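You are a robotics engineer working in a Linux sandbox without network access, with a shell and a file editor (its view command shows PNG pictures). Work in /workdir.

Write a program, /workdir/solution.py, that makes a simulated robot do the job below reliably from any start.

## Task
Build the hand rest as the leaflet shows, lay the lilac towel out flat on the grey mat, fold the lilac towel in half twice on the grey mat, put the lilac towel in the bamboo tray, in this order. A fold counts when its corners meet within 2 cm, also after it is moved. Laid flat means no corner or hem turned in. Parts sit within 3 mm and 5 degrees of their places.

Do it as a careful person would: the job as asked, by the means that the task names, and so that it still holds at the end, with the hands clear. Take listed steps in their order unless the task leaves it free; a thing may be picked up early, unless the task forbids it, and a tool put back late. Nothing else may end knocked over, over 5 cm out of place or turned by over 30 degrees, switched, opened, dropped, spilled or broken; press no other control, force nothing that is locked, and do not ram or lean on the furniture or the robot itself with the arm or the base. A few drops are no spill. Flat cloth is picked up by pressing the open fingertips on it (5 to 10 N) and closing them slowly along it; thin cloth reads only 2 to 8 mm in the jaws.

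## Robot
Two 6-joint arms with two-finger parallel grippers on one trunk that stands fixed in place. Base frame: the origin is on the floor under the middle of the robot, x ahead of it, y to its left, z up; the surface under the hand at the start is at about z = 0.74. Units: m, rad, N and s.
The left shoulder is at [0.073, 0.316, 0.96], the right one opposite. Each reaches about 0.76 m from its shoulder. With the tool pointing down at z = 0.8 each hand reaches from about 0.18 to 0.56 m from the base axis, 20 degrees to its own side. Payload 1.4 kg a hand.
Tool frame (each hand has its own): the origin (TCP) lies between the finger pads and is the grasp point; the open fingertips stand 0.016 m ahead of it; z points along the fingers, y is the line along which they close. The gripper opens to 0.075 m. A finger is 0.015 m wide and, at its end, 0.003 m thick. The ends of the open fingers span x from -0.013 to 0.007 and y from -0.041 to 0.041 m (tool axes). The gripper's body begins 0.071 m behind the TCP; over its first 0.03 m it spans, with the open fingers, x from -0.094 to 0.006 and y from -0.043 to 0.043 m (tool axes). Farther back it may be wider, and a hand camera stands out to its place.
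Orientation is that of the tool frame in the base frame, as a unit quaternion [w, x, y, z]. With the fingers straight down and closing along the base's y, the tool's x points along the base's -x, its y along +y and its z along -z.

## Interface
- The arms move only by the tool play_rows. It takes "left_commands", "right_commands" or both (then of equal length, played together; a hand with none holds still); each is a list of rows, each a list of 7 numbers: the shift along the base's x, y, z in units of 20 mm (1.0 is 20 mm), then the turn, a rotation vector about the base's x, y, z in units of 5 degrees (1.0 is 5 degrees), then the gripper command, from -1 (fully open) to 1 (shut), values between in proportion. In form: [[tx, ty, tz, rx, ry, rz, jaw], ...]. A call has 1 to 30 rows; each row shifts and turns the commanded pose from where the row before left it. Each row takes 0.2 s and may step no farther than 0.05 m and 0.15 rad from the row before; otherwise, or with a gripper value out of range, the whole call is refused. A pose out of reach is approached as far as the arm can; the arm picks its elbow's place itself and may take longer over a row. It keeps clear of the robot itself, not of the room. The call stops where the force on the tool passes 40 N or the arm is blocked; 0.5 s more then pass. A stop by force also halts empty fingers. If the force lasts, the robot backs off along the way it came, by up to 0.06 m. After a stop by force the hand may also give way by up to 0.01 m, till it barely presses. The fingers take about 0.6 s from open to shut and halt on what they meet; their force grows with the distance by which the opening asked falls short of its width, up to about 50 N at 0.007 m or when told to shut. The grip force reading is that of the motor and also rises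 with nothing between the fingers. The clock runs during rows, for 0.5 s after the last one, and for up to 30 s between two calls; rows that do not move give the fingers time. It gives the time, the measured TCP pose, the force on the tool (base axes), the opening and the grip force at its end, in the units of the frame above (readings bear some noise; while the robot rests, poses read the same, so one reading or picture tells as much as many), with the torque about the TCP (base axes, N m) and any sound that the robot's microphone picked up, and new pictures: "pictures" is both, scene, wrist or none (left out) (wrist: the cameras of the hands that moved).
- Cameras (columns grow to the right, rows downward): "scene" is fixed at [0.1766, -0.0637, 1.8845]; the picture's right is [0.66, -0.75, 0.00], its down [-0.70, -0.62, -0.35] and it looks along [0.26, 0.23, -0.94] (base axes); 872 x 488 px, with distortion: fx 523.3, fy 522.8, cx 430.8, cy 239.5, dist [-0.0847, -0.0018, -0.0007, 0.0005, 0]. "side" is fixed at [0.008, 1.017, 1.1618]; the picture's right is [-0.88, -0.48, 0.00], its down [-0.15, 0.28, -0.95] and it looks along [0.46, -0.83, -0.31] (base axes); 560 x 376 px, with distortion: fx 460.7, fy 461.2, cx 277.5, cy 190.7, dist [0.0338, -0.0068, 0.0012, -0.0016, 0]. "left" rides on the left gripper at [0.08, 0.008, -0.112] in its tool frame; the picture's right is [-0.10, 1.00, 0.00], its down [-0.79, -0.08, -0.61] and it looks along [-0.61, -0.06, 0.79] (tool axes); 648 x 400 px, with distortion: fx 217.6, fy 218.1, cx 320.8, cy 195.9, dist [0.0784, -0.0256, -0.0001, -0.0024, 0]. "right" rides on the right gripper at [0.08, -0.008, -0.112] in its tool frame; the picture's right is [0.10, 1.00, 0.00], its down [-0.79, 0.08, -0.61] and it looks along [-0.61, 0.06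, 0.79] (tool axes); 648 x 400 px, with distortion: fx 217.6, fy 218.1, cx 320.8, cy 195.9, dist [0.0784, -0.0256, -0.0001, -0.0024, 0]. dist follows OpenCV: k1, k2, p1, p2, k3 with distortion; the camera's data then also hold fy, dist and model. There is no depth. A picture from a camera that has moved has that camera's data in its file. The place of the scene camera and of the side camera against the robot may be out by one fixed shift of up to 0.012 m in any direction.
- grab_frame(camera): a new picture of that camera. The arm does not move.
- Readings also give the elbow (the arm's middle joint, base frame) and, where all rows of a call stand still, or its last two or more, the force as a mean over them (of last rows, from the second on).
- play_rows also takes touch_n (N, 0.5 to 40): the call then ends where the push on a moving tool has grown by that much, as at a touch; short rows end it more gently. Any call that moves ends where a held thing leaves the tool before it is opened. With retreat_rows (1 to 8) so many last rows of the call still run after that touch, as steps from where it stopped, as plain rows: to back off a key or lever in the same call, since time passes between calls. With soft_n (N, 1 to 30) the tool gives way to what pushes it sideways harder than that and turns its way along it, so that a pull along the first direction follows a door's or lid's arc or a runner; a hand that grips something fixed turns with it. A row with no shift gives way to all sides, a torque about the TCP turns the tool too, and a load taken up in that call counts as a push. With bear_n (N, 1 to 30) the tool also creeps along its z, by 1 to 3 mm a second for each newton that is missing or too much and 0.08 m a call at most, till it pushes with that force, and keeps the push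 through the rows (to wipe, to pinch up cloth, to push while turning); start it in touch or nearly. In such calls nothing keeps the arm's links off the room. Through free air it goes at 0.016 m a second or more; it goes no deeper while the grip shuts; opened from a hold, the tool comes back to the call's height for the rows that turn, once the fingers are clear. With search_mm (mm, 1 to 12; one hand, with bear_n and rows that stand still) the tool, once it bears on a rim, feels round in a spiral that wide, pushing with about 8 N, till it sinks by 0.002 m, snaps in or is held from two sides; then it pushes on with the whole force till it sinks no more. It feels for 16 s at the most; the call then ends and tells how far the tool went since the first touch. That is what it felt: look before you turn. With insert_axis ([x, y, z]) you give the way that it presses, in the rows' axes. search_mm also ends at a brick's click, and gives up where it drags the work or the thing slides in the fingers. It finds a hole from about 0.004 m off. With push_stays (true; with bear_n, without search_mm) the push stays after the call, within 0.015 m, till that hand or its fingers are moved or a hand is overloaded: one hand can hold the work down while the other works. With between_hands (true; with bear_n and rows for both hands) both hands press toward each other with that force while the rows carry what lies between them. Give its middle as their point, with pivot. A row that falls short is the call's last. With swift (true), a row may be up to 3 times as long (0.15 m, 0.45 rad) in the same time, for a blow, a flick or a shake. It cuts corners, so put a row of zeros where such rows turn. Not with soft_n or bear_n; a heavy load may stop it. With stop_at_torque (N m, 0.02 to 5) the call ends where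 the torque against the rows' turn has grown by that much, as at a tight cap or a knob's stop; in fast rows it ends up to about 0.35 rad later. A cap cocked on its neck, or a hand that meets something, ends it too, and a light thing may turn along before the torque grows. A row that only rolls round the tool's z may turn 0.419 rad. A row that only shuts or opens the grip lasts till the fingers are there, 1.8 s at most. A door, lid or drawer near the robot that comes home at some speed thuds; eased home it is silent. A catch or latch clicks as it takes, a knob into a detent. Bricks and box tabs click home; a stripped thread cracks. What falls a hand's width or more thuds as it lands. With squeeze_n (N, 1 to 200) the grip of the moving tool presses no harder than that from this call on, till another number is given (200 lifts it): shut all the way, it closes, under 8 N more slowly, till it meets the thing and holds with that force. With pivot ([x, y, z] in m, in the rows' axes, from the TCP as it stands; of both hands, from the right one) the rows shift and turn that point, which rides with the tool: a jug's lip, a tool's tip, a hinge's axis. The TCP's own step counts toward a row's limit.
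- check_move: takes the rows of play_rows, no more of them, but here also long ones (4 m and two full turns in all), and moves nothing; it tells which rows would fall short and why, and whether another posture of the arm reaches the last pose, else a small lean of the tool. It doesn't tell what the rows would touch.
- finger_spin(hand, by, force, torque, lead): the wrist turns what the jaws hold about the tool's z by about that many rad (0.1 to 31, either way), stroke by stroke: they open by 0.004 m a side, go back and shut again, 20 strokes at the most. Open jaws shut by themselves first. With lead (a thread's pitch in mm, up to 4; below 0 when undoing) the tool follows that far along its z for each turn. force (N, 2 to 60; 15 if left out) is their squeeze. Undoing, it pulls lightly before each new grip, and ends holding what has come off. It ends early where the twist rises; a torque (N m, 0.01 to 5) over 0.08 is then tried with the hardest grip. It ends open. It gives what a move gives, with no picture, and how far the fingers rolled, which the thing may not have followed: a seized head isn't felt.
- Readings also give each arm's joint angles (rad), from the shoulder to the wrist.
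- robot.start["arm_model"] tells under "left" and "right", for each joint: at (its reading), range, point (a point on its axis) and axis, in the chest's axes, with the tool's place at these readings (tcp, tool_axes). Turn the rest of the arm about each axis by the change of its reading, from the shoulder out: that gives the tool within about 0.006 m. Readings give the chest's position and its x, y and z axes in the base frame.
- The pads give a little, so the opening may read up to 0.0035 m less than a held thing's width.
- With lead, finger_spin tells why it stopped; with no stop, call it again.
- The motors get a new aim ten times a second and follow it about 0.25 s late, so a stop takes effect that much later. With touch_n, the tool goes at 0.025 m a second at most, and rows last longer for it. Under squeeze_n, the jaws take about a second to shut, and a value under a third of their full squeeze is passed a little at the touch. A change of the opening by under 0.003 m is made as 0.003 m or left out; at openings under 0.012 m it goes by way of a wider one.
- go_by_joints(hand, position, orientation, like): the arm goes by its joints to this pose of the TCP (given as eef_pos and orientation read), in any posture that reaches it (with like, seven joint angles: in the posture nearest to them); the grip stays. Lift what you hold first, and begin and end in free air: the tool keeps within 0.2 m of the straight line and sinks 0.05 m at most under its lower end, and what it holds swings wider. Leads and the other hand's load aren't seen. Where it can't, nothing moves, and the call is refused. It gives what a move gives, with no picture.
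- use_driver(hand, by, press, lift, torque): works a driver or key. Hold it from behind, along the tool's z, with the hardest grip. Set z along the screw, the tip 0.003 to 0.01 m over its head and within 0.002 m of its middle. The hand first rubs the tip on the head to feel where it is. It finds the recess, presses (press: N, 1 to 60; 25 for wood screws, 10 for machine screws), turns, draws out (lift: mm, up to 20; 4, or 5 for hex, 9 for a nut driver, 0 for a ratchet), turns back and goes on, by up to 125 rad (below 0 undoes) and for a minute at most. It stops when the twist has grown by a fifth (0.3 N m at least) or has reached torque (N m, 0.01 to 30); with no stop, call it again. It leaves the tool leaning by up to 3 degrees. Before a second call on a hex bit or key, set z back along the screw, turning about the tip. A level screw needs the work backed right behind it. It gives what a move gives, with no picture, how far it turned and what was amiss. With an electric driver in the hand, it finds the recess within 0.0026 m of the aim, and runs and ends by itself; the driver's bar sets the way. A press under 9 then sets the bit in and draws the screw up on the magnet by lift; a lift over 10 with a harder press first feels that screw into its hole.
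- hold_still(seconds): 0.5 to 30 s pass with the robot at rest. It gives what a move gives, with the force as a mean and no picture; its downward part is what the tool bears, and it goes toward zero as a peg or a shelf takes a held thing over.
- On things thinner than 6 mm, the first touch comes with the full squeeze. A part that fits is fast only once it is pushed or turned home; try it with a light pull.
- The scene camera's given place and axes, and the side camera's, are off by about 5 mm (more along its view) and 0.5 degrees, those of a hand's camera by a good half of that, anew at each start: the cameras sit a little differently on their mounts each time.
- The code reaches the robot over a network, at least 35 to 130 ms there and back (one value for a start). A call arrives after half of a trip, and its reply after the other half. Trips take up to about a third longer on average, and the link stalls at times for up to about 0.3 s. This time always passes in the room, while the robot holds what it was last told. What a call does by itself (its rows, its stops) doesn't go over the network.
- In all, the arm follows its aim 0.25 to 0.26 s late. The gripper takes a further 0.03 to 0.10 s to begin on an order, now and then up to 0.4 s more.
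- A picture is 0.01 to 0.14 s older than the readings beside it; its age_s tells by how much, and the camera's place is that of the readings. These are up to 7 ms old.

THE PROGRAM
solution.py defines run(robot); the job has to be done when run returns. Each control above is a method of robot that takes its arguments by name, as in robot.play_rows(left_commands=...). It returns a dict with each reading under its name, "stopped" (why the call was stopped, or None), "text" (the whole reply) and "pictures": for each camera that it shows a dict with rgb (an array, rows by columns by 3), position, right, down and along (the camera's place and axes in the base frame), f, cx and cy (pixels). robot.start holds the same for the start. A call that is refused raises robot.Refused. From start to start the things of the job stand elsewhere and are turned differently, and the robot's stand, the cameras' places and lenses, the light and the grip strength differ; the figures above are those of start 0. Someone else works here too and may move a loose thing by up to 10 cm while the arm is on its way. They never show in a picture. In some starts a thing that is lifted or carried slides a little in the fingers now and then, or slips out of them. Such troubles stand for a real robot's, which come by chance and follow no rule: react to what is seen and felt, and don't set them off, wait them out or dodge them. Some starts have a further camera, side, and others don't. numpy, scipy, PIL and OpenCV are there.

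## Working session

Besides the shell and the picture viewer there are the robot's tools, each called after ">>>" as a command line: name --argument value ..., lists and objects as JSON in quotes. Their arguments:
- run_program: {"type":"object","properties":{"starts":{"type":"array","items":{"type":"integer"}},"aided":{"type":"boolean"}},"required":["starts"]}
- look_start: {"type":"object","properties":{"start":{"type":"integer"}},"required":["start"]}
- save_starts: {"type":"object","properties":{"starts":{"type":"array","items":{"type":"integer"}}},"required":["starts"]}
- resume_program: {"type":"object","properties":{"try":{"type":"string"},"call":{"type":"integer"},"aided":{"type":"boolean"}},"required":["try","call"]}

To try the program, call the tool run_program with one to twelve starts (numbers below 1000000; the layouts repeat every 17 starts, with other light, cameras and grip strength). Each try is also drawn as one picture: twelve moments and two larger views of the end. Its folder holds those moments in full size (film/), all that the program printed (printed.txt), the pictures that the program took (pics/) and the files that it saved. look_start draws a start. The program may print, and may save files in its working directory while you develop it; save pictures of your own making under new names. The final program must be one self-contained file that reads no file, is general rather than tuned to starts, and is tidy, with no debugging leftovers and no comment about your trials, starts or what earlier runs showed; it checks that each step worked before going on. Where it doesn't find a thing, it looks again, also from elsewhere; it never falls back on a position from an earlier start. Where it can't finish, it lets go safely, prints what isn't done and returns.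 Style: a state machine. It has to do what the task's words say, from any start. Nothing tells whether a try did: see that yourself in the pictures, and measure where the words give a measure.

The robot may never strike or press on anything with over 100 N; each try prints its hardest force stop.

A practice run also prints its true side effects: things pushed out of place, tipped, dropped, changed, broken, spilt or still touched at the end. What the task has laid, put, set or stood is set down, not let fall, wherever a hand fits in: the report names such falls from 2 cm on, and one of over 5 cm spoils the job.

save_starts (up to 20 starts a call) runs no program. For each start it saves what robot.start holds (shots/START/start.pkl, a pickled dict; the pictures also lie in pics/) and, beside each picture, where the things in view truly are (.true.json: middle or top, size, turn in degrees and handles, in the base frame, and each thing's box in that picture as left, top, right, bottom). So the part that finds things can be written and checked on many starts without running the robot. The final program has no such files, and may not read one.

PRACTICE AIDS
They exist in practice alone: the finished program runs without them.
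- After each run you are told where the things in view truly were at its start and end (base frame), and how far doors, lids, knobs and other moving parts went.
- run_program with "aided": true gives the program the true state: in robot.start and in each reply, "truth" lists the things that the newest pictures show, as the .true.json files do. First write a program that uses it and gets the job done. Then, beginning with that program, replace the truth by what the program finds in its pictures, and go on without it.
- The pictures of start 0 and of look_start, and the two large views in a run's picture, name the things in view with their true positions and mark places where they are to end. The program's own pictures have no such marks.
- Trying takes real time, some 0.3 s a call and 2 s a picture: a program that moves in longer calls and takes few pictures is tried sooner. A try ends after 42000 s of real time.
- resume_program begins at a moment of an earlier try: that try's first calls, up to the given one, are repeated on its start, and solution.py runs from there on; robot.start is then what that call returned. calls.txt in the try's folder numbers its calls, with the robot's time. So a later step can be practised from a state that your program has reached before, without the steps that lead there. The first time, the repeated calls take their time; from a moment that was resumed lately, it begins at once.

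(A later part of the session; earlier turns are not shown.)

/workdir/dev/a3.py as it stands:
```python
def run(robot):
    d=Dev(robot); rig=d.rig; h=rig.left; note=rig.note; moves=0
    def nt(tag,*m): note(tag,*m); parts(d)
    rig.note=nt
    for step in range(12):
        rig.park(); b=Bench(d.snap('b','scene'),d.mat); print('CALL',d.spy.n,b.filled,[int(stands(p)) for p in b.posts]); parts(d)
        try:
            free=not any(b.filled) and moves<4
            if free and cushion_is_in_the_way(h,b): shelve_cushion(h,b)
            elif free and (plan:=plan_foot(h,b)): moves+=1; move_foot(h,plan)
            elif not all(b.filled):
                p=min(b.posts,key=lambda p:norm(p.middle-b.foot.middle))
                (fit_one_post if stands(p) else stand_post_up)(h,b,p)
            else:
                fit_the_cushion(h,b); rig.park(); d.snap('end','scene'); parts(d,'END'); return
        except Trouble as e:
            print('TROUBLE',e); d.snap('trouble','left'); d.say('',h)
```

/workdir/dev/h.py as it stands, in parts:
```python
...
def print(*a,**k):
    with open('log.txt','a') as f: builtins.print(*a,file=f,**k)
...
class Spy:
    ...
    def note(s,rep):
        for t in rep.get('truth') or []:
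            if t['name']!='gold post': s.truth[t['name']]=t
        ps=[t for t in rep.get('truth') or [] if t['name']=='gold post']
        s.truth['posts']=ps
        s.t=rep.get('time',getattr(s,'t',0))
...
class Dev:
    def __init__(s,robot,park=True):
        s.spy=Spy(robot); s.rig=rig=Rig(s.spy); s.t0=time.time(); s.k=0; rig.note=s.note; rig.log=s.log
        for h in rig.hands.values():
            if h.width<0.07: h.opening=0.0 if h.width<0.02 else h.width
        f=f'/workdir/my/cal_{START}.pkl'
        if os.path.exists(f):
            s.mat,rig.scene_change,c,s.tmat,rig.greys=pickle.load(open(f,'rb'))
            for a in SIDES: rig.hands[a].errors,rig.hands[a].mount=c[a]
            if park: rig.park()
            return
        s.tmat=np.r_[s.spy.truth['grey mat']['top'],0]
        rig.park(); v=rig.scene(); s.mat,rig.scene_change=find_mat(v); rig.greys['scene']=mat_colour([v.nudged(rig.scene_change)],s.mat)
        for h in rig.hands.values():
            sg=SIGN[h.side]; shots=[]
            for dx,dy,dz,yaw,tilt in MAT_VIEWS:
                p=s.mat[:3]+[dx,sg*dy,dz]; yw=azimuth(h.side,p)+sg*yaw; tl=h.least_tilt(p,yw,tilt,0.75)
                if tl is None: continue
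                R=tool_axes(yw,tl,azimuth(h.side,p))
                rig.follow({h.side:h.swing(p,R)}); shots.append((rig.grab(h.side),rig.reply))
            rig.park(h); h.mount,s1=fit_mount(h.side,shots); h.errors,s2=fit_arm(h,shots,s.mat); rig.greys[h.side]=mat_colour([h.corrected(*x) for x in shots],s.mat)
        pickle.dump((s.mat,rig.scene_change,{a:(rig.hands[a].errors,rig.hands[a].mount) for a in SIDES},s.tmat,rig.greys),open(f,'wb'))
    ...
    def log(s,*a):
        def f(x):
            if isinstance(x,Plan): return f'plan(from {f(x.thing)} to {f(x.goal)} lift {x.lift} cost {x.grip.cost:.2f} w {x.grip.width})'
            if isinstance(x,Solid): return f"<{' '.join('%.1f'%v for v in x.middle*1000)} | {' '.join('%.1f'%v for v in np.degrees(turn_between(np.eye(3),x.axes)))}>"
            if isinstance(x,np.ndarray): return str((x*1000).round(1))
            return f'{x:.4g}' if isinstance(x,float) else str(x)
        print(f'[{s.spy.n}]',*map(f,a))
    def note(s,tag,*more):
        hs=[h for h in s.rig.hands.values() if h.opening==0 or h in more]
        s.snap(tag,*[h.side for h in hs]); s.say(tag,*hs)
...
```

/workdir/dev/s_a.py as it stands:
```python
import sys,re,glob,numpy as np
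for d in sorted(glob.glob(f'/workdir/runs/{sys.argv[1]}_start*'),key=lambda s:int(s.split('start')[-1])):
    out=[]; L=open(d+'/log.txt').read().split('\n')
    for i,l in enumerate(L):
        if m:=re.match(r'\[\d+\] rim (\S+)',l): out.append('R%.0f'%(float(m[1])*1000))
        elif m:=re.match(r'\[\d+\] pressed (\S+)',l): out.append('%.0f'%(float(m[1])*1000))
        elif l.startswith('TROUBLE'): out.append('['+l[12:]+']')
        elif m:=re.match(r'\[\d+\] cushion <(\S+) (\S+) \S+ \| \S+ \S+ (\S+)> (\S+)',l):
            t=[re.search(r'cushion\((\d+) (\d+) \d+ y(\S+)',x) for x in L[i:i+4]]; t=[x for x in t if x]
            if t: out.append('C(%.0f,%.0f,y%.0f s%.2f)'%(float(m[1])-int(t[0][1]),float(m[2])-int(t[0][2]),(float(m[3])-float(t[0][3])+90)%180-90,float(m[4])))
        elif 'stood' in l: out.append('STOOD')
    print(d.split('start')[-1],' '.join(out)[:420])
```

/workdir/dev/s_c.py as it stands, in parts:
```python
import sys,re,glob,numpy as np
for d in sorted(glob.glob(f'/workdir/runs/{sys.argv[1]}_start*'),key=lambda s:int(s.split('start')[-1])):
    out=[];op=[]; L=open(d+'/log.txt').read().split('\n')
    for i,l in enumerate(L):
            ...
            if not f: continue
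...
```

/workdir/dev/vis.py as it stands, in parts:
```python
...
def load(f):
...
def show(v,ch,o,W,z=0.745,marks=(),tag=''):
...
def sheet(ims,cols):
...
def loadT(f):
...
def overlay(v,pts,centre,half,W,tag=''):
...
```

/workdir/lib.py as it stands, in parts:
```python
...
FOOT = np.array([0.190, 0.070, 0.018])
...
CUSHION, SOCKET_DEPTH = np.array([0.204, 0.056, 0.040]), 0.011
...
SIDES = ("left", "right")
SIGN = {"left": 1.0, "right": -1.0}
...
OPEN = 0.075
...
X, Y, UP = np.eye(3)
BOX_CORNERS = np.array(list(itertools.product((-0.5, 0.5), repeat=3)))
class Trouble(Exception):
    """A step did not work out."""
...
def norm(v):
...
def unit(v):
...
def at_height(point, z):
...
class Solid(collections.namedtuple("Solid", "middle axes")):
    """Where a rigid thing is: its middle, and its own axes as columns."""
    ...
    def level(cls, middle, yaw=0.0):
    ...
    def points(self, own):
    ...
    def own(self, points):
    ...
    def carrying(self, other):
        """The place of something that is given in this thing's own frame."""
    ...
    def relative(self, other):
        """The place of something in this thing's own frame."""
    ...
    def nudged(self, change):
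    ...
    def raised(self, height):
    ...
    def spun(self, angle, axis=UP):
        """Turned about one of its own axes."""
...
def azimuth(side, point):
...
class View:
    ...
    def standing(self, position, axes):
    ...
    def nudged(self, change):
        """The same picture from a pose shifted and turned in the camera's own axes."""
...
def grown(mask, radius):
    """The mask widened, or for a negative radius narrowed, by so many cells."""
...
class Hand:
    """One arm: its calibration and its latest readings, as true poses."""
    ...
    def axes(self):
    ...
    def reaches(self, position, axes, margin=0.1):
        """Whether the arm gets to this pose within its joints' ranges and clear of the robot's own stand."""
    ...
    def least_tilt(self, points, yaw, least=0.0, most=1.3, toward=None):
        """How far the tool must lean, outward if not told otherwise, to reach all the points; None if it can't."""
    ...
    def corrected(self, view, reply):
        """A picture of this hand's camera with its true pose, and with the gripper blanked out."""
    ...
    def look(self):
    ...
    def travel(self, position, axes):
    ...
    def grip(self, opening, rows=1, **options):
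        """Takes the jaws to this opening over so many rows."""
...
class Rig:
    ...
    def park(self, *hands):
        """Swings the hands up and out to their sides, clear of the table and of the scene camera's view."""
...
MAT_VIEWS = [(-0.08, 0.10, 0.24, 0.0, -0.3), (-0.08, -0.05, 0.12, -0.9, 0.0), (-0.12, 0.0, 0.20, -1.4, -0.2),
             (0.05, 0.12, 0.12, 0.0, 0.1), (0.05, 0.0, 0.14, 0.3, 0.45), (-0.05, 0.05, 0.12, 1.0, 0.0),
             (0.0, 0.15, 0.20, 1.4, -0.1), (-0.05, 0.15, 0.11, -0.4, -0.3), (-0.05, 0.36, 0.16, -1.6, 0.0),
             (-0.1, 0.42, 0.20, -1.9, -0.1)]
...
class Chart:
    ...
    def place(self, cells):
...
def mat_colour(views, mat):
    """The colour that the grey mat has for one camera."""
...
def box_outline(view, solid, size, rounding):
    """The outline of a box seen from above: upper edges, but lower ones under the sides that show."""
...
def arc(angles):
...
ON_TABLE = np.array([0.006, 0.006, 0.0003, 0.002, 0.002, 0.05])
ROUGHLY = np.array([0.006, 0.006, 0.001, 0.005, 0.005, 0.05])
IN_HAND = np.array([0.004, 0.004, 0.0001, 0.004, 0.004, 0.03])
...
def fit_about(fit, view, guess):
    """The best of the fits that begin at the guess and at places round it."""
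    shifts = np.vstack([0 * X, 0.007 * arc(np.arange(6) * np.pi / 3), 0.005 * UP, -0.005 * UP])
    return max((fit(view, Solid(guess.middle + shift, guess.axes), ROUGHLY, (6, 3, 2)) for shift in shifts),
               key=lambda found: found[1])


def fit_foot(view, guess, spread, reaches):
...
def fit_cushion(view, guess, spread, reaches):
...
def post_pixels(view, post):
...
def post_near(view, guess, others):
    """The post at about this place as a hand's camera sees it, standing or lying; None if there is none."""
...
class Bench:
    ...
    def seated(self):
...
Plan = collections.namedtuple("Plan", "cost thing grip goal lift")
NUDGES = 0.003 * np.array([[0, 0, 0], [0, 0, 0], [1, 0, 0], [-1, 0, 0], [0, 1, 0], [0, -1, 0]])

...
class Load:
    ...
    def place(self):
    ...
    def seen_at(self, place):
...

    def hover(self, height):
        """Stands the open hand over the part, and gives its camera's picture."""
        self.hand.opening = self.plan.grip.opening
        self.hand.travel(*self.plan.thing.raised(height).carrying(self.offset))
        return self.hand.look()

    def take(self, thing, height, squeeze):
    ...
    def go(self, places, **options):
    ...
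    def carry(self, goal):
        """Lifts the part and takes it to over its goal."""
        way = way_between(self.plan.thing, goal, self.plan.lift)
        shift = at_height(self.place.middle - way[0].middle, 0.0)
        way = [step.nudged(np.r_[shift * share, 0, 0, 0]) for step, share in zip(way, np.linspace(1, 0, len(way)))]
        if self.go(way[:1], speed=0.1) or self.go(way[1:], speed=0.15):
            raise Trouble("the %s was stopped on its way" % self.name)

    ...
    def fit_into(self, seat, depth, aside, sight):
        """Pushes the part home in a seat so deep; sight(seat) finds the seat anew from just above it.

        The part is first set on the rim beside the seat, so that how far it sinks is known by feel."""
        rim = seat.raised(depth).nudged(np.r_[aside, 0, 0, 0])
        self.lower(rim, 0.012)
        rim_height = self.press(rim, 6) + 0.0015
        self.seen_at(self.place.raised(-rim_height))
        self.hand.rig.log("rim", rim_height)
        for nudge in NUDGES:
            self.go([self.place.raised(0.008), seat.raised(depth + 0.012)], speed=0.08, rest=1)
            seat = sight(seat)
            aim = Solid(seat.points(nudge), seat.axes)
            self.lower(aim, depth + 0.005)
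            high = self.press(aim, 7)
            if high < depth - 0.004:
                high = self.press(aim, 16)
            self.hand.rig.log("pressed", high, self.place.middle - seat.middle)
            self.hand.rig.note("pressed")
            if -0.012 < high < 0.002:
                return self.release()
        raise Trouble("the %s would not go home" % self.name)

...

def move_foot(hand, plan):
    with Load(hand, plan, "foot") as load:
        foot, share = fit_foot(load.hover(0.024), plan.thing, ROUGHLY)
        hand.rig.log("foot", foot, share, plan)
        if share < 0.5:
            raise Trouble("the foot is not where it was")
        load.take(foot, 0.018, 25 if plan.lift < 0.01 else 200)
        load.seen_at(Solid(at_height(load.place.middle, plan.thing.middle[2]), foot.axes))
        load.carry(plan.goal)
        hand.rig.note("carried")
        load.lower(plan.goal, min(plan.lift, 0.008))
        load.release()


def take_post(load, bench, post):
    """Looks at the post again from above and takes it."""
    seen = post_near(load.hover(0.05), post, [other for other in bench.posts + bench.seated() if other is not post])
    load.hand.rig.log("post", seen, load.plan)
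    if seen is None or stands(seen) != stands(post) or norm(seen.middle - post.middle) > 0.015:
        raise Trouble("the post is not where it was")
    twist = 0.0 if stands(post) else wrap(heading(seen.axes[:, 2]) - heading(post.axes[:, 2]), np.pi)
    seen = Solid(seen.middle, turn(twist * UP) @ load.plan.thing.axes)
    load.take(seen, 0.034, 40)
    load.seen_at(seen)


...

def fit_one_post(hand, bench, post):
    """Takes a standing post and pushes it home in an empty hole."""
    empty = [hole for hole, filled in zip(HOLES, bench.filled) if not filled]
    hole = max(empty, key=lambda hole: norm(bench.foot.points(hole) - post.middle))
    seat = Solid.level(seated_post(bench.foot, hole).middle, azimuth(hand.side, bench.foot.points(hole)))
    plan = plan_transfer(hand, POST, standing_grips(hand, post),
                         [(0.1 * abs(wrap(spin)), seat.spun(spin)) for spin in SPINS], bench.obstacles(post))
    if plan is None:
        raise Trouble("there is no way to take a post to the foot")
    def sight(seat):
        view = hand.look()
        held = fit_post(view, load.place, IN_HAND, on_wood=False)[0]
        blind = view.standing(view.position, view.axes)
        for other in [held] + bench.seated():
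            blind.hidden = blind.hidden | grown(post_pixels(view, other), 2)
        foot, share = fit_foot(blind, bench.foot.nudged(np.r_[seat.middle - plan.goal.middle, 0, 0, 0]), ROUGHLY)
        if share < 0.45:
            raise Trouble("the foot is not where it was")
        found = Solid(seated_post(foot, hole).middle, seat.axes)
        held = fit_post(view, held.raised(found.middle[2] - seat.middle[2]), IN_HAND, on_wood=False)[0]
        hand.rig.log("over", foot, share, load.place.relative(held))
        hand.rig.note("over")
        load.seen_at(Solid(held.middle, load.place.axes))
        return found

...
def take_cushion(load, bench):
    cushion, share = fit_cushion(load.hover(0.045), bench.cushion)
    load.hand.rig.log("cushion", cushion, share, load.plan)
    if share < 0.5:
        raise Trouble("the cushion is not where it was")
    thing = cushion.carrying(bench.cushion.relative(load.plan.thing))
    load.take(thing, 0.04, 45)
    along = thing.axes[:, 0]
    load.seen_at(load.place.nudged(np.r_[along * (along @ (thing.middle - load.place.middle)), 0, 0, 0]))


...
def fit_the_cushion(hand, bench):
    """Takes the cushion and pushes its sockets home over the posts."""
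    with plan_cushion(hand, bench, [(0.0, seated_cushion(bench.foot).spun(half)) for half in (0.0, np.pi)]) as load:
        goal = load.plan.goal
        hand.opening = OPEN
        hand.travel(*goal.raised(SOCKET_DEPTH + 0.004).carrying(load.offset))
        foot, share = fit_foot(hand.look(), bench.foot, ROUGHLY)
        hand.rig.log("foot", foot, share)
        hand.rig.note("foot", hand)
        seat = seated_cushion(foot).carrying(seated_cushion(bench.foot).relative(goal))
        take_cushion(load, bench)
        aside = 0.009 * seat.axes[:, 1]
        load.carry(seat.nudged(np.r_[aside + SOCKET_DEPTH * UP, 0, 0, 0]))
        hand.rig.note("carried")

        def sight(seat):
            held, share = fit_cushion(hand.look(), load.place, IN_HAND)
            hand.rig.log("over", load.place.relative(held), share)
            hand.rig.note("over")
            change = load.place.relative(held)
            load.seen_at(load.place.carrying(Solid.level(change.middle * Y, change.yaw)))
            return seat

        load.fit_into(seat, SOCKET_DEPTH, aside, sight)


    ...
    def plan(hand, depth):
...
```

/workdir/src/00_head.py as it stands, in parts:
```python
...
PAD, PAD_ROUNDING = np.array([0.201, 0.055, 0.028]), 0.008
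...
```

```bash
cd /workdir && python3 - <<'E'
p='src/45_parts_sight.py'; s=open(p).read()
s=s.replace("ROUGHLY = np.array([0.006, 0.006, 0.001, 0.005, 0.005, 0.05])","ROUGHLY = np.array([0.006, 0.006, 0.003, 0.005, 0.005, 0.05])")
s=s.replace('''    shifts = np.vstack([0 * X, 0.007 * arc(np.arange(6) * np.pi / 3), 0.005 * UP, -0.005 * UP])
''','''    ray = unit(guess.middle - view.position)
    shifts = np.vstack([0 * X, 0.007 * arc(np.arange(6) * np.pi / 3), 0.005 * UP, -0.005 * UP, 0.008 * ray, -0.008 * ray])
''')
open(p,'w').write(s)

p='src/55_transfer.py'; s=open(p).read()
s=s.replace("NUDGES = 0.003 * np.array([[0, 0, 0], [0, 0, 0], [1, 0, 0], [-1, 0, 0], [0, 1, 0], [0, -1, 0]])",
"""NUDGES = np.vstack([0 * X, 0.0035 * arc(np.array([0, 3, 1, 4, 2, 5]) * np.pi / 3),
                    0.007 * arc(np.array([0, 4, 2, 6, 1, 5, 3, 7]) * np.pi / 4)])""")
s=s.replace('''    def hover(self, height):
        """Stands the open hand over the part, and gives its camera's picture."""
        self.hand.opening = self.plan.grip.opening
        self.hand.travel(*self.plan.thing.raised(height).carrying(self.offset))
        return self.hand.look()
''','''    def hover(self, place, *points):
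        """The picture from the open hand round this place of the part, drawn back till the points show."""
        tool = place.carrying(self.offset)
        behind = max([tool.own(point)[0] - 0.07 for point in points] + [0.0])
        back = at_height(tool.axes[:, 0], 0.0)
        self.hand.opening = self.plan.grip.opening
        for share in np.linspace(1, 0, 5):
            position = tool.middle + back * share * behind / (back @ back)
            if self.hand.reaches(position, tool.axes, 0.05):
                break
        self.hand.travel(position, tool.axes)
        return self.hand.look()
''')
s=s.replace('''        self.seen_at(self.place.raised(-rim_height))
''','''        if abs(rim_height) > 0.015:
            raise Trouble("the %s did not meet its seat" % self.name)
        self.seen_at(self.place.raised(-rim_height))
''')
s=s.replace('''        if self.go(way[:1], speed=0.1) or self.go(way[1:], speed=0.15):
            raise Trouble("the %s was stopped on its way" % self.name)''','''        for places, speed in ((way[:1], 0.1), (way[1:], 0.15)):
            if self.go(places, speed=speed) and norm(self.place.middle - places[-1].middle) > 0.012:
                raise Trouble("the %s was stopped on its way" % self.name)''')
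open(p,'w').write(s)

p='src/57_assembly.py'; s=open(p).read()
s=s.replace('''        foot, share = fit_foot(load.hover(0.024), plan.thing, ROUGHLY)
        hand.rig.log("foot", foot, share, plan)
        if share < 0.5:
            raise Trouble("the foot is not where it was")
''','''        foot = seen_again(fit_foot, load.hover(plan.thing.raised(0.024)), plan.thing, "foot")
        hand.rig.log("foot", foot, plan)
''')
s=s.replace('''def move_foot(hand, plan):''','''def seen_again(fit, view, guess, name):
    solid, share = fit_about(fit, view, guess)
    LOG("share", name, share, solid.middle - guess.middle)
    if share < 0.62:
        raise Trouble("the %s is not where it was" % name)
    return solid


def move_foot(hand, plan):''')
s=s.replace('''    seen = post_near(load.hover(0.05), post, [other for other in bench.posts + bench.seated() if other is not post])
''','''    others = [other for other in bench.posts + bench.seated() if other is not post]
    seen = post_near(load.hover(load.plan.thing.raised(0.05)), post, others)
''')
s=s.replace('''        blind = view.standing(view.position, view.axes)
        for other in [held] + bench.seated():
            blind.hidden = blind.hidden | grown(post_pixels(view, other), 2)
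        foot, share = fit_foot(blind, bench.foot.nudged(np.r_[seat.middle - plan.goal.middle, 0, 0, 0]), ROUGHLY)
        if share < 0.45:
            raise Trouble("the foot is not where it was")
''','''        foot = seen_again(fit_foot, behind_posts(view, [held] + bench.seated()),
                          bench.foot.nudged(np.r_[seat.middle - plan.goal.middle, 0, 0, 0]), "foot")
''')
s=s.replace('hand.rig.log("over", foot, share, load.place.relative(held))','hand.rig.log("over", foot, load.place.relative(held))')
s=s.replace('''def fit_one_post(''','''def behind_posts(view, posts):
    """The view with what these posts hide blanked out."""
    view = view.standing(view.position, view.axes)
    for post in posts:
        view.hidden = view.hidden | grown(post_pixels(view, post), 2)
    return view


def fit_one_post(''')
s=s.replace('''    cushion, share = fit_cushion(load.hover(0.045), bench.cushion)
    load.hand.rig.log("cushion", cushion, share, load.plan)
    if share < 0.5:
        raise Trouble("the cushion is not where it was")
''','''    view = load.hover(load.plan.thing.raised(0.06), *bench.cushion.points(BOX_CORNERS * CUSHION))
    cushion = seen_again(fit_cushion, view, bench.cushion, "cushion")
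    load.hand.rig.log("cushion", cushion, 1.0, load.plan)
    load.hand.rig.note("cushion", load.hand)
''')
s=s.replace('''        hand.opening = OPEN
        hand.travel(*goal.raised(SOCKET_DEPTH + 0.004).carrying(load.offset))
        foot, share = fit_foot(hand.look(), bench.foot, ROUGHLY)
        hand.rig.log("foot", foot, share)
''','''        view = load.hover(goal.raised(SOCKET_DEPTH + 0.004), *bench.foot.points(BOX_CORNERS * FOOT))
        foot = seen_again(fit_foot, behind_posts(view, bench.seated()), bench.foot, "foot")
        hand.rig.log("foot", foot)
''')
s=s.replace('''fit_cushion(hand.look(), load.place, IN_HAND)''','''fit_cushion(hand.look(), load.place, IN_HAND, (9, 4, 2))''')
s=s.replace('''            change = load.place.relative(held)
            load.seen_at(load.place.carrying(Solid.level(change.middle * Y, change.yaw)))
''','''            load.seen_at(load.place.spun(load.place.relative(held).yaw))
''')
open(p,'w').write(s)
p='dev/h.py'; s=open(p).read()
s=s.replace("rig.note=s.note; rig.log=s.log","rig.note=s.note; rig.log=s.log; globals()['LOG']=s.log")
s=s.replace("            rig.park(h); h.mount","            rig.park(h); print(h.side,len(shots),'views'); h.mount")
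s=s.replace("rig.greys[h.side]=mat_colour([h.corrected(*x) for x in shots],s.mat)","rig.greys[h.side]=mat_colour([h.corrected(*x) for x in shots],s.mat); print('cal',s1,s2)")
open(p,'w').write(s)
E
rm my/cal_*.pkl; ./build.sh dev/h.py dev/p.py dev/a3.py; python3 - <<'E'
import sys; sys.path.insert(0,'/workdir')
from lib import *
for m in [(412,100),(512,50),(512,-50),(512,150),(412,-50),(462,150)]:
  for side in SIDES:
    h=Hand(None,side); sg=SIGN[side]; out=[]
    for dx,dy,dz,yaw,tilt in MAT_VIEWS:
        p=np.r_[np.array(m)/1e3,0.741]+[dx,sg*dy,dz]; yw=azimuth(h.side,p)+sg*yaw; tl=h.least_tilt(p,yw,tilt,0.75); out.append(tl if tl is None else round(tl,2))
    print(m,side,out)
E
```

```text
1841 solution.py
(412, 100) left [np.float64(-0.07), np.float64(0.0), np.float64(-0.2), np.float64(0.1), np.float64(0.45), np.float64(0.0), np.float64(-0.1), np.float64(-0.3), np.float64(0.0), np.float64(-0.1)]
(412, 100) right [np.float64(0.13), np.float64(0.22), np.float64(0.07), np.float64(0.15), np.float64(0.48), np.float64(0.0), np.float64(-0.0), np.float64(-0.22), np.float64(0.0), np.float64(-0.1)]
(512, 50) left [np.float64(0.1), np.float64(0.02), np.float64(-0.03), np.float64(0.27), np.float64(0.45), np.float64(0.0), np.float64(0.07), np.float64(-0.17), np.float64(0.0), np.float64(-0.1)]
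(512, 50) right [np.float64(0.2), np.float64(0.32), np.float64(0.1), np.float64(0.4), np.float64(0.65), np.float64(0.12), np.float64(0.15), np.float64(-0.05), np.float64(0.0), np.float64(-0.1)]
(512, -50) left [np.float64(0.2), np.float64(0.32), np.float64(0.1), np.float64(0.4), np.float64(0.65), np.float64(0.12), np.float64(0.15), np.float64(-0.05), np.float64(0.0), np.float64(-0.1)]
(512, -50) right [np.float64(0.1), np.float64(0.02), np.float64(-0.03), np.float64(0.27), np.float64(0.45), np.float64(0.0), np.float64(0.07), np.float64(-0.17), np.float64(0.0), np.float64(-0.1)]
(512, 150) left [np.float64(0.05), np.float64(0.0), np.float64(-0.13), np.float64(0.2), np.float64(0.45), np.float64(0.0), np.float64(0.05), np.float64(-0.2), np.float64(0.0), np.float64(-0.03)]
(512, 150) right [np.float64(0.45), np.float64(0.62), np.float64(0.4), np.float64(0.6), None, np.float64(0.38), np.float64(0.32), np.float64(0.18), np.float64(0.0), np.float64(-0.1)]
(412, -50) left [np.float64(0.05), np.float64(0.05), np.float64(-0.03), np.float64(0.1), np.float64(0.45), np.float64(0.0), np.float64(-0.05), np.float64(-0.3), np.float64(0.0), np.float64(-0.1)]
(412, -50) right [np.float64(-0.05), np.float64(0.0), np.float64(-0.18), np.float64(0.1), np.float64(0.45), np.float64(0.0), np.float64(-0.1), np.float64(-0.3), np.float64(0.0), np.float64(-0.1)]
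(462, 150) left [np.float64(-0.02), np.float64(0.0), np.float64(-0.2), np.float64(0.1), np.float64(0.45), np.float64(0.0), np.float64(-0.05), np.float64(-0.3), np.float64(0.0), np.float64(-0.1)]
(462, 150) right [np.float64(0.3), np.float64(0.5), np.float64(0.3), np.float64(0.42), np.float64(0.75), np.float64(0.25), np.float64(0.17), np.float64(0.0), np.float64(0.0), np.float64(-0.1)]
```

>>> run_program --starts '[2,10,11,13,14,6,16,1,7,9,4,0]' --aided true

```text
start 2: the program ran to its end; ended at 258 s after 196 calls; force stops 0; side effects: none; picture: runs/027_start2/film.png
truly, at the start (base frame, m): hand rest foot middle [0.381, 0.238, 0.749], turned 84.0 degrees; wrist cushion middle [0.63, 0.198, 0.76], turned 3.0 degrees; gold post middle [0.485, 0.31, 0.772], turned -2.0 degrees; gold post middle [0.636, 0.278, 0.772], turned -178.0 degrees; gold post middle [0.346, 0.414, 0.772], turned -141.0 degrees; lilac towel middle [0.43, -0.365, 0.759], its own corners [[0.523, -0.297, 0.743], [0.468, -0.412, 0.743], [0.462, -0.482, 0.745], [0.324, -0.272, 0.749]], 36% lying open; grey mat top [0.512, -0.05, 0.741], turned -90.0 degrees; tray top [0.677, -0.38, 0.745], turned -90.0 degrees
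truly, at the end (base frame, m): hand rest foot middle [0.4, 0.346, 0.749], turned 54.0 degrees; wrist cushion middle [0.401, 0.346, 0.821], turned 54.0 degrees; gold post middle [0.441, 0.403, 0.779], turned 12.0 degrees; gold post middle [0.4, 0.346, 0.779], turned -168.0 degrees; gold post middle [0.359, 0.289, 0.779], turned -164.0 degrees; lilac towel middle [0.43, -0.365, 0.759], its own corners [[0.523, -0.297, 0.743], [0.468, -0.412, 0.743], [0.462, -0.482, 0.745], [0.324, -0.272, 0.749]], 36% lying open; grey mat top [0.512, -0.05, 0.741], turned -90.0 degrees; tray top [0.677, -0.38, 0.745], turned -90.0 degrees

start 10: the program ran to its end; ended at 260 s after 188 calls; force stops 0; side effects: none; picture: runs/027_start10/film.png
truly, at the start (base frame, m): hand rest foot middle [0.406, 0.179, 0.75], turned -71.0 degrees; wrist cushion middle [0.452, 0.402, 0.76], turned 105.0 degrees; gold post middle [0.28, 0.196, 0.772], turned -83.0 degrees; gold post middle [0.315, 0.314, 0.772], turned 177.0 degrees; gold post middle [0.269, 0.285, 0.772], turned -50.0 degrees; lilac towel middle [0.335, -0.423, 0.76], its own corners [[0.387, -0.315, 0.743], [0.398, -0.442, 0.743], [0.424, -0.491, 0.746], [0.201, -0.398, 0.749]], 32% lying open; grey mat top [0.412, -0.05, 0.741], turned -90.0 degrees; tray top [0.577, -0.38, 0.745], turned -90.0 degrees
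truly, at the end (base frame, m): hand rest foot middle [0.473, 0.24, 0.749], turned 5.0 degrees; wrist cushion middle [0.473, 0.24, 0.821], turned -175.0 degrees; gold post middle [0.473, 0.24, 0.779], turned -68.0 degrees; gold post middle [0.543, 0.245, 0.779], turned 148.0 degrees; gold post middle [0.403, 0.234, 0.779], turned -59.0 degrees; lilac towel middle [0.335, -0.423, 0.76], its own corners [[0.387, -0.315, 0.743], [0.398, -0.442, 0.743], [0.424, -0.491, 0.746], [0.201, -0.398, 0.749]], 32% lying open; grey mat top [0.412, -0.05, 0.741], turned -90.0 degrees; tray top [0.577, -0.38, 0.745], turned -90.0 degrees

start 11: the program ran to its end; ended at 313 s after 254 calls; force stops 0; side effects: none; picture: runs/027_start11/film.png
truly, at the start (base frame, m): hand rest foot middle [0.565, 0.281, 0.749], turned -134.0 degrees; wrist cushion middle [0.539, 0.493, 0.76], turned -172.0 degrees; gold post middle [0.302, 0.44, 0.772], turned 109.0 degrees; gold post middle [0.278, 0.315, 0.772], turned -21.0 degrees; gold post middle [0.349, 0.235, 0.772], turned 127.0 degrees; lilac towel middle [0.4, -0.357, 0.761], its own corners [[0.476, -0.276, 0.743], [0.438, -0.402, 0.743], [0.459, -0.46, 0.752], [0.271, -0.292, 0.747]], 33% lying open; grey mat top [0.462, 0.0, 0.741], turned -90.0 degrees; tray top [0.627, -0.33, 0.745], turned -90.0 degrees
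truly, at the end (base frame, m): hand rest foot middle [0.495, 0.373, 0.749], turned -164.0 degrees; wrist cushion middle [0.496, 0.373, 0.821], turned -164.0 degrees; gold post middle [0.495, 0.373, 0.779], turned 88.0 degrees; gold post middle [0.428, 0.354, 0.779], turned -16.0 degrees; gold post middle [0.563, 0.392, 0.779], turned 151.0 degrees; lilac towel middle [0.4, -0.357, 0.761], its own corners [[0.476, -0.276, 0.743], [0.438, -0.402, 0.743], [0.459, -0.46, 0.752], [0.271, -0.292, 0.747]], 33% lying open; grey mat top [0.462, 0.0, 0.741], turned -90.0 degrees; tray top [0.627, -0.33, 0.745], turned -90.0 degrees

start 13: the program ran to its end; ended at 264 s after 184 calls; force stops 0; side effects: none; picture: runs/027_start13/film.png
truly, at the start (base frame, m): hand rest foot middle [0.543, 0.184, 0.75], turned 22.0 degrees; wrist cushion middle [0.484, 0.371, 0.76], turned 153.0 degrees; gold post middle [0.354, 0.191, 0.772], turned 122.0 degrees; gold post middle [0.307, 0.284, 0.772], turned 37.0 degrees; gold post middle [0.328, 0.425, 0.772], turned 48.0 degrees; lilac towel middle [0.406, -0.406, 0.76], its own corners [[0.474, -0.311, 0.743], [0.444, -0.439, 0.743], [0.47, -0.498, 0.749], [0.274, -0.355, 0.75]], 33% lying open; grey mat top [0.462, -0.05, 0.741], turned -90.0 degrees; tray top [0.627, -0.38, 0.745], turned -90.0 degrees
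truly, at the end (base frame, m): hand rest foot middle [0.461, 0.263, 0.749], turned -9.0 degrees; wrist cushion middle [0.461, 0.264, 0.821], turned 171.0 degrees; gold post middle [0.53, 0.252, 0.779], turned 100.0 degrees; gold post middle [0.461, 0.263, 0.779], turned 35.0 degrees; gold post middle [0.392, 0.274, 0.779], turned 18.0 degrees; lilac towel middle [0.406, -0.406, 0.76], its own corners [[0.474, -0.311, 0.743], [0.444, -0.439, 0.743], [0.47, -0.498, 0.749], [0.274, -0.355, 0.75]], 33% lying open; grey mat top [0.462, -0.05, 0.741], turned -90.0 degrees; tray top [0.627, -0.38, 0.745], turned -90.0 degrees

start 14: the program ran to its end; ended at 260 s after 199 calls; force stops 0; side effects: none; picture: runs/027_start14/film.png
truly, at the start (base frame, m): hand rest foot middle [0.499, 0.163, 0.75], turned 104.0 degrees; wrist cushion middle [0.564, 0.401, 0.76], turned -101.0 degrees; gold post middle [0.398, 0.257, 0.772], turned -81.0 degrees; gold post middle [0.321, 0.201, 0.772], turned -136.0 degrees; gold post middle [0.359, 0.355, 0.772], turned 1.0 degrees; lilac towel middle [0.418, -0.344, 0.759], its own corners [[0.498, -0.263, 0.744], [0.453, -0.372, 0.742], [0.452, -0.464, 0.743], [0.313, -0.255, 0.749]], 35% lying open; grey mat top [0.462, -0.05, 0.741], turned -90.0 degrees; tray top [0.627, -0.38, 0.745], turned -90.0 degrees; bamboo tray middle [0.627, -0.38, 0.752], turned -90.0 degrees
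truly, at the end (base frame, m): hand rest foot middle [0.433, 0.429, 0.749], turned 104.0 degrees; wrist cushion middle [0.433, 0.428, 0.821], turned -76.0 degrees; gold post middle [0.433, 0.429, 0.779], turned -55.0 degrees; gold post middle [0.45, 0.361, 0.779], turned -107.0 degrees; gold post middle [0.416, 0.497, 0.779], turned 19.0 degrees; lilac towel middle [0.418, -0.344, 0.759], its own corners [[0.498, -0.263, 0.744], [0.453, -0.372, 0.742], [0.452, -0.464, 0.743], [0.313, -0.255, 0.749]], 35% lying open; grey mat top [0.462, -0.05, 0.741], turned -90.0 degrees; tray top [0.627, -0.38, 0.745], turned -90.0 degrees

start 6: the program ran to its end; ended at 1486 s after 1446 calls; force stops 0; side effects: none; picture: runs/027_start6/film.png
truly, at the start (base frame, m): hand rest foot middle [0.553, 0.252, 0.75], turned 123.0 degrees; wrist cushion middle [0.565, 0.485, 0.76], turned 18.0 degrees; gold post middle [0.395, 0.343, 0.772], turned 165.0 degrees; gold post middle [0.336, 0.367, 0.772], turned -79.0 degrees; gold post middle [0.376, 0.445, 0.772], turned 54.0 degrees; lilac towel middle [0.381, -0.246, 0.76], its own corners [[0.458, -0.172, 0.744], [0.412, -0.275, 0.742], [0.43, -0.348, 0.749], [0.272, -0.162, 0.749]], 32% lying open; grey mat top [0.462, 0.05, 0.741], turned -90.0 degrees; tray top [0.627, -0.28, 0.745], turned -90.0 degrees
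truly, at the end (base frame, m): hand rest foot middle [0.376, 0.555, 0.749], turned -147.0 degrees; wrist cushion middle [0.579, 0.491, 0.76], turned -5.0 degrees; gold post middle [0.318, 0.517, 0.779], turned -160.0 degrees; gold post middle [0.377, 0.555, 0.779], turned -49.0 degrees; gold post middle [0.435, 0.593, 0.779], turned 32.0 degrees; lilac towel middle [0.381, -0.246, 0.76], its own corners [[0.458, -0.172, 0.744], [0.412, -0.275, 0.742], [0.43, -0.348, 0.749], [0.272, -0.162, 0.749]], 32% lying open; grey mat top [0.462, 0.05, 0.741], turned -90.0 degrees; tray top [0.627, -0.28, 0.745], turned -90.0 degrees; leaflet middle [0.83, 0.171, 0.873], turned -94.0 degrees

start 16: the program ran to its end; ended at 443 s after 377 calls; force stops 0; side effects: none; picture: runs/027_start16/film.png
truly, at the start (base frame, m): hand rest foot middle [0.55, 0.405, 0.749], turned -6.0 degrees; wrist cushion middle [0.522, 0.624, 0.76], turned -84.0 degrees; gold post middle [0.317, 0.486, 0.772], turned 125.0 degrees; gold post middle [0.415, 0.543, 0.772], turned -125.0 degrees; gold post middle [0.361, 0.43, 0.772], turned -21.0 degrees; lilac towel middle [0.385, -0.184, 0.76], its own corners [[0.463, -0.1, 0.743], [0.417, -0.221, 0.742], [0.448, -0.274, 0.746], [0.255, -0.127, 0.749]], 34% lying open; grey mat top [0.462, 0.15, 0.741], turned -90.0 degrees; tray top [0.627, -0.18, 0.745], turned -90.0 degrees
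truly, at the end (base frame, m): hand rest foot middle [0.337, 0.635, 0.749], turned 54.0 degrees; wrist cushion middle [0.336, 0.635, 0.821], turned 55.0 degrees; gold post middle [0.337, 0.634, 0.779], turned 142.0 degrees; gold post middle [0.377, 0.692, 0.779], turned 166.0 degrees; gold post middle [0.295, 0.578, 0.779], turned 10.0 degrees; lilac towel middle [0.385, -0.184, 0.76], its own corners [[0.463, -0.1, 0.743], [0.417, -0.221, 0.742], [0.448, -0.274, 0.746], [0.255, -0.127, 0.749]], 34% lying open; grey mat top [0.462, 0.15, 0.741], turned -90.0 degrees; tray top [0.627, -0.18, 0.745], turned -90.0 degrees

start 1: the program ran to its end; ended at 223 s after 155 calls; force stops 0; side effects: none; picture: runs/027_start1/film.png
truly, at the start (base frame, m): hand rest foot middle [0.505, 0.261, 0.75], turned -171.0 degrees; wrist cushion middle [0.525, 0.435, 0.76], turned 7.0 degrees; gold post middle [0.376, 0.37, 0.772], turned -170.0 degrees; gold post middle [0.597, 0.348, 0.772], turned 2.0 degrees; gold post middle [0.32, 0.334, 0.772], turned 140.0 degrees; lilac towel middle [0.421, -0.288, 0.761], its own corners [[0.495, -0.207, 0.743], [0.45, -0.32, 0.742], [0.476, -0.394, 0.754], [0.302, -0.215, 0.749]], 32% lying open; grey mat top [0.512, 0.05, 0.741], turned -90.0 degrees; tray top [0.677, -0.28, 0.745], turned -90.0 degrees
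truly, at the end (base frame, m): hand rest foot middle [0.423, 0.562, 0.749], turned -141.0 degrees; wrist cushion middle [0.525, 0.435, 0.76], turned 7.0 degrees; gold post middle [0.478, 0.606, 0.78], turned 124.0 degrees; gold post middle [0.597, 0.348, 0.772], turned 2.0 degrees; gold post middle [0.32, 0.334, 0.772], turned 140.0 degrees; lilac towel middle [0.421, -0.288, 0.761], its own corners [[0.495, -0.207, 0.743], [0.45, -0.32, 0.742], [0.476, -0.394, 0.754], [0.302, -0.215, 0.749]], 32% lying open; grey mat top [0.512, 0.05, 0.741], turned -90.0 degrees; tray top [0.677, -0.28, 0.745], turned -90.0 degrees

start 7: the program ran to its end; ended at 257 s after 179 calls; force stops 0; side effects: none; picture: runs/027_start7/film.png
truly, at the start (base frame, m): hand rest foot middle [0.443, 0.247, 0.749], turned -165.0 degrees; wrist cushion middle [0.509, 0.427, 0.76], turned 13.0 degrees; gold post middle [0.282, 0.334, 0.772], turned 173.0 degrees; gold post middle [0.312, 0.422, 0.772], turned 31.0 degrees; gold post middle [0.301, 0.253, 0.772], turned -93.0 degrees; lilac towel middle [0.416, -0.357, 0.761], its own corners [[0.507, -0.294, 0.743], [0.453, -0.402, 0.743], [0.451, -0.466, 0.748], [0.314, -0.263, 0.75]], 32% lying open; grey mat top [0.462, 0.0, 0.741], turned -90.0 degrees; tray top [0.627, -0.33, 0.745], turned -90.0 degrees
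truly, at the end (base frame, m): hand rest foot middle [0.446, 0.313, 0.749], turned 180.0 degrees; wrist cushion middle [0.447, 0.314, 0.821], turned -1.0 degrees; gold post middle [0.447, 0.314, 0.779], turned 166.0 degrees; gold post middle [0.376, 0.314, 0.779], turned 8.0 degrees; gold post middle [0.517, 0.313, 0.779], turned -80.0 degrees; lilac towel middle [0.416, -0.357, 0.761], its own corners [[0.507, -0.294, 0.743], [0.453, -0.402, 0.743], [0.451, -0.466, 0.748], [0.314, -0.263, 0.75]], 32% lying open; grey mat top [0.462, 0.0, 0.741], turned -90.0 degrees; tray top [0.627, -0.33, 0.745], turned -90.0 degrees

start 9: the program ran to its end; ended at 272 s after 196 calls; force stops 0; side effects: none; picture: runs/027_start9/film.png
truly, at the start (base frame, m): hand rest foot middle [0.358, 0.209, 0.75], turned -142.0 degrees; wrist cushion middle [0.518, 0.466, 0.76], turned -54.0 degrees; gold post middle [0.486, 0.254, 0.772], turned 67.0 degrees; gold post middle [0.331, 0.426, 0.772], turned -113.0 degrees; gold post middle [0.549, 0.217, 0.772], turned 18.0 degrees; lilac towel middle [0.331, -0.374, 0.76], its own corners [[0.396, -0.282, 0.743], [0.375, -0.415, 0.742], [0.401, -0.467, 0.744], [0.184, -0.339, 0.748]], 37% lying open; grey mat top [0.412, 0.0, 0.741], turned -90.0 degrees; tray top [0.577, -0.33, 0.745], turned -90.0 degrees
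truly, at the end (base frame, m): hand rest foot middle [0.365, 0.35, 0.749], turned -169.0 degrees; wrist cushion middle [0.366, 0.35, 0.821], turned 11.0 degrees; gold post middle [0.296, 0.338, 0.779], turned 81.0 degrees; gold post middle [0.434, 0.363, 0.779], turned -128.0 degrees; gold post middle [0.365, 0.35, 0.779], turned -54.0 degrees; lilac towel middle [0.331, -0.374, 0.76], its own corners [[0.396, -0.282, 0.743], [0.375, -0.415, 0.742], [0.401, -0.467, 0.744], [0.184, -0.339, 0.748]], 37% lying open; grey mat top [0.412, 0.0, 0.741], turned -90.0 degrees; tray top [0.577, -0.33, 0.745], turned -90.0 degrees

start 4: the program ran to its end; ended at 236 s after 182 calls; force stops 0; side effects: none; picture: runs/027_start4/film.png
truly, at the start (base frame, m): hand rest foot middle [0.438, 0.254, 0.749], turned 3.0 degrees; wrist cushion middle [0.497, 0.426, 0.76], turned 62.0 degrees; gold post middle [0.285, 0.263, 0.772], turned -144.0 degrees; gold post middle [0.32, 0.411, 0.772], turned -6.0 degrees; gold post middle [0.262, 0.48, 0.772], turned 33.0 degrees; lilac towel middle [0.353, -0.375, 0.76], its own corners [[0.427, -0.286, 0.743], [0.387, -0.411, 0.743], [0.424, -0.462, 0.746], [0.212, -0.331, 0.751]], 34% lying open; grey mat top [0.412, 0.0, 0.741], turned -90.0 degrees; tray top [0.577, -0.33, 0.745], turned -90.0 degrees; leaflet middle [0.74, 0.274, 0.873], turned -83.0 degrees
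truly, at the end (base frame, m): hand rest foot middle [0.411, 0.54, 0.749], turned 33.0 degrees; wrist cushion middle [0.41, 0.54, 0.821], turned 32.0 degrees; gold post middle [0.351, 0.502, 0.779], turned -97.0 degrees; gold post middle [0.469, 0.579, 0.779], turned 5.0 degrees; gold post middle [0.411, 0.541, 0.779], turned 24.0 degrees; lilac towel middle [0.353, -0.375, 0.76], its own corners [[0.427, -0.286, 0.743], [0.387, -0.411, 0.743], [0.424, -0.462, 0.746], [0.212, -0.331, 0.751]], 34% lying open; grey mat top [0.412, 0.0, 0.741], turned -90.0 degrees; tray top [0.577, -0.33, 0.745], turned -90.0 degrees

start 0: the program ran to its end; ended at 262 s after 194 calls; force stops 0; side effects: none; picture: runs/027_start0/film.png
truly, at the start (base frame, m): hand rest foot middle [0.501, 0.342, 0.75], turned -159.0 degrees; wrist cushion middle [0.499, 0.481, 0.76], turned -3.0 degrees; gold post middle [0.276, 0.423, 0.772], turned 84.0 degrees; gold post middle [0.305, 0.332, 0.772], turned -16.0 degrees; gold post middle [0.288, 0.472, 0.772], turned -135.0 degrees; lilac towel middle [0.339, -0.218, 0.76], its own corners [[0.403, -0.126, 0.743], [0.368, -0.259, 0.743], [0.385, -0.331, 0.743], [0.221, -0.157, 0.749]], 36% lying open; grey mat top [0.412, 0.1, 0.741], turned -90.0 degrees; tray top [0.577, -0.23, 0.745], turned -90.0 degrees; bamboo tray middle [0.577, -0.23, 0.752], turned -90.0 degrees
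truly, at the end (base frame, m): hand rest foot middle [0.38, 0.604, 0.749], turned -160.0 degrees; wrist cushion middle [0.381, 0.604, 0.821], turned 20.0 degrees; gold post middle [0.38, 0.604, 0.779], turned 98.0 degrees; gold post middle [0.314, 0.58, 0.779], turned 25.0 degrees; gold post middle [0.446, 0.629, 0.779], turned -131.0 degrees; lilac towel middle [0.339, -0.218, 0.76], its own corners [[0.403, -0.126, 0.743], [0.368, -0.259, 0.743], [0.385, -0.331, 0.743], [0.221, -0.157, 0.749]], 36% lying open; grey mat top [0.412, 0.1, 0.741], turned -90.0 degrees; tray top [0.577, -0.23, 0.745], turned -90.0 degrees
```

```bash
cd /workdir; python3 dev/s_a.py 027 | cut -c1-330; python3 dev/s_c.py 027; for k in 6 16 1 0; do grep -h "views\|^cal" runs/027_start$k/log.txt | tr '\n' ' '; echo; done; grep -h "share\|cushion <\|foot <" runs/027_start6/log.txt | cut -c1-150 | head -24; grep "TROUBLE\|!!" runs/027_start1/log.txt | cut -c1-200 | head -5
```

```text
0 R1 -3 R2 -4 R3 -3 C(-3,2,y0 s1.00) R4 10 10 -3
1 R-6 9 -3 [post is not where it was] [post is not where it was] [post is not where it was] [post is not where it was] [post is not where it was] [post is not where it was] [post is not where it was] [post is not where it was] [post is not where it was] [post is not where it was]
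2 R2 -3 R2 -4 R6 -3 C(-3,-0,y-0 s1.00) R6 9 10 -2
4 R6 -5 R2 -3 R6 -3 C(2,-0,y-0 s1.00) R3 -3
6 R-1 -4 R-1 -4 R1 -3 C(-8,-0,y-1 s1.00) R4 9 9 9 9 9 9 9 9 9 9 9 9 9 9 9 [cushion would not go home] C(-8,-1,y-0 s1.00) R3 10 9 10 10 10 10 10 10 9 9 10 9 10 9 9 [cushion would not go home] C(-8,-0,y-0 s1.00) R1 10 9 9 9 10 9 9 9 10 9 9 9 9 10 9 [cushion would not go home] C(-7,-0,y-0 s1.00) R-2 10 10 10 10 10 10 10 10 10 9 10 
7 R0 -4 R0 -3 R0 -3 C(2,-1,y-1 s1.00) R5 -3
9 [foot is not in the hand] R1 -4 R2 -3 R2 -3 C(-0,3,y0 s1.00) R8 -2
10 R-1 -3 R-1 -3 R0 -3 C(-0,0,y-1 s1.00) R4 -2
11 R2 -4 R2 -4 R1 -3 C(-7,0,y0 s1.00) R4 9 9 9 10 9 9 9 9 -3
13 R-1 -4 R0 -3 R1 -4 C(3,3,y-0 s1.00) R5 -3
14 R2 -3 R2 -4 R1 -3 C(4,9,y0 s1.00) R3 9 10 -3
16 R2 -4 R2 -4 R1 -3 C(1,3,y-0 s1.00) [cushion is not in the hand] C(6,-4,y-0 s1.00) R1 9 9 10 10 10 10 10 10 11 9 11 10 11 10 10 [cushion would not go home] C(6,0,y-1 s1.00) R7 -1
0  (6,-0,y0,z32) (11,0,y1,z32) (1,-0,y0,z21)
1 P(1,-2) 
2  (10,-2,y0,z32) (14,-2,y-1,z32) (4,-2,y-1,z22)
4  (-1,1,y-1,z21)
6  (12,-0,y-2,z32) (17,-0,y-2,z32) (10,-1,y-2,z32) (15,2,y-2,z32) (10,-4,y-2,z32) (11,2,y-2,z32) (14,-3,y-2,z32)
7  (1,1,y-1,z21)
9  (1,-0,y0,z21)
10  (0,0,y0,z21)
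11  (11,-0,y-2,z32) (16,-1,y-2,z32) (9,0,y-2,z32) (13,2,y-2,z32) (11,-3,y-2,z32) (10,1,y-2,z32) (12,-4,y-2,z32)
13  (1,1,y-2,z21)
14  (-6,0,y0,z32) (-8,-0,y0,z32) (-1,0,y0,z21)
16  (0,1,y1,z22) (2,2,y1,z22) (-7,1,y1,z23) (-1,3,y1,z22) (-4,-1,y1,z23) (-2,3,y1,z22) (0,1,y1,z22)
left 10 views cal 0.9583333333333334 0.988 right 10 views cal 0.9416666666666667 0.9893333333333333 
left 10 views cal 0.9583333333333334 0.9026666666666666 right 9 views cal 0.9583333333333334 0.9881481481481481 
left 10 views cal 0.95 0.8666666666666667 right 10 views cal 0.95 0.9566666666666667 
left 10 views cal 0.95 0.9406666666666667 right 10 views cal 0.9416666666666667 0.9906666666666667 
[47] share foot 1 [-0.3  0.8 -0.6]
[47] foot <563.9 250.2 748.4 | -0.5 0.4 122.2> plan(from <564.2 249.4 749.0 | 0.0 0.0 122.5> to <387.8 553.7 749.0 | -0.0 -0.0 -147.5> lift 0.09 cost 
[83] share foot 0.8837 [-1.7  0.  -2.5]
[109] share foot 0.947 [ 0.6  1.4 -1.3]
[136] share foot 0.8496 [ 1.1  1.7 -0.5]
[149] share foot 0.9292 [ 3.2  1.4 -0.6]
[149] foot <390.9 554.0 748.4 | -0.2 0.4 32.8>
[152] share cushion 0.9231 [-9.3 -2.   0.5]
[152] cushion <568.8 481.9 760.5 | -0.0 0.2 17.2> 1 plan(from <578.1 483.9 760.0 | 0.0 0.0 17.3> to <387.6 552.5 821.5 | 0.0 -0.0 33.0> lift 0.09 cost
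[312] share foot 0.9289 [ 1.9  0.6 -0.2]
[312] foot <389.6 553.3 748.8 | -0.1 0.3 32.7>
[315] share cushion 0.9231 [-9.3 -2.9  0.2]
[315] cushion <570.7 482.8 760.2 | -0.0 0.1 14.7> 1 plan(from <580.0 485.7 760.0 | 0.0 0.0 14.8> to <387.7 552.6 821.5 | 0.0 -0.0 33.1> lift 0.09 cost
[478] share foot 0.9289 [ 3.3  1.1 -0.3]
[478] foot <391.0 553.8 748.7 | -0.1 0.3 32.7>
[481] share cushion 0.9231 [-9.5 -2.3  0.3]
[481] cushion <571.1 482.9 760.2 | -0.0 0.1 11.8> 1 plan(from <580.6 485.1 760.0 | 0.0 0.0 12.0> to <387.6 552.7 821.5 | 0.0 -0.0 33.1> lift 0.09 cost
[634] share foot 0.928 [ 1.2  1.6 -0.1]
[634] foot <389.0 554.4 748.9 | -0.1 0.4 32.9>
[637] share cushion 0.9231 [-9.3 -2.7  0.4]
[637] cushion <572.7 482.7 760.3 | -0.0 0.1 8.6> 1 plan(from <582.0 485.4 760.0 | 0.0 0.0 8.9> to <387.8 552.7 821.5 | 0.0 -0.0 33.1> lift 0.09 cost 0
[797] share foot 0.928 [ 1.8  1.  -0.1]
[797] foot <389.5 553.8 748.9 | -0.1 0.3 32.8>
[800] share cushion 0.9231 [-10.9  -1.    0.5]
   !! 104 ["left hand out of reach, approached as far as the arm can: row 2 (row 2: the arm can't take that pose from this posture; short by 0.014 m and 0.0 rad)"]
   !! 105 ['left hand out of reach, approached as far as the arm can: row 2 (row 2: joint 4 at its end (1 is at the shoulder); short by 0.007 m and 0.0 rad)']
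TROUBLE the post is not where it was
TROUBLE the post is not where it was
TROUBLE the post is not where it was
```

```bash
cd /workdir; cat > dev/t_cu.py <<'E'
from vis import *
ims=[]
for k in sys.argv[2:]:
    f=sorted(glob.glob(f'/workdir/runs/{sys.argv[1]}_start{k}/s*_cushion_left.pkl'))[0]
    v,P,mat=loadT(f); c=P['wrist cushion']; s,sh=fit_about(fit_cushion,v,c)
    pad=lambda c:box_outline(v,Solid(c.points((CUSHION[2]-PAD[2])/2*UP),c.axes),PAD,PAD_ROUNDING)[0]
    print(k,(c.own(s.middle)*1000).round(1),round(sh,2))
    im=overlay(v,[pad(s)],(324,215),190,520,k); ims.append(im)
sheet(ims,3)
E
python3 dev/t_cu.py 027 6 11 2 14 0 10
```

```text
6 [-8.2  0.7  0.6] 0.92
11 [ 7.3 -0.6  4.2] 0.88
2 [-4.7  0.5  2.8] 0.88
14 [-9.2  2.7  3.9] 0.92
0 [-4.   2.4  4.2] 0.92
10 [ 0.7 -0.4  2. ] 0.92
```

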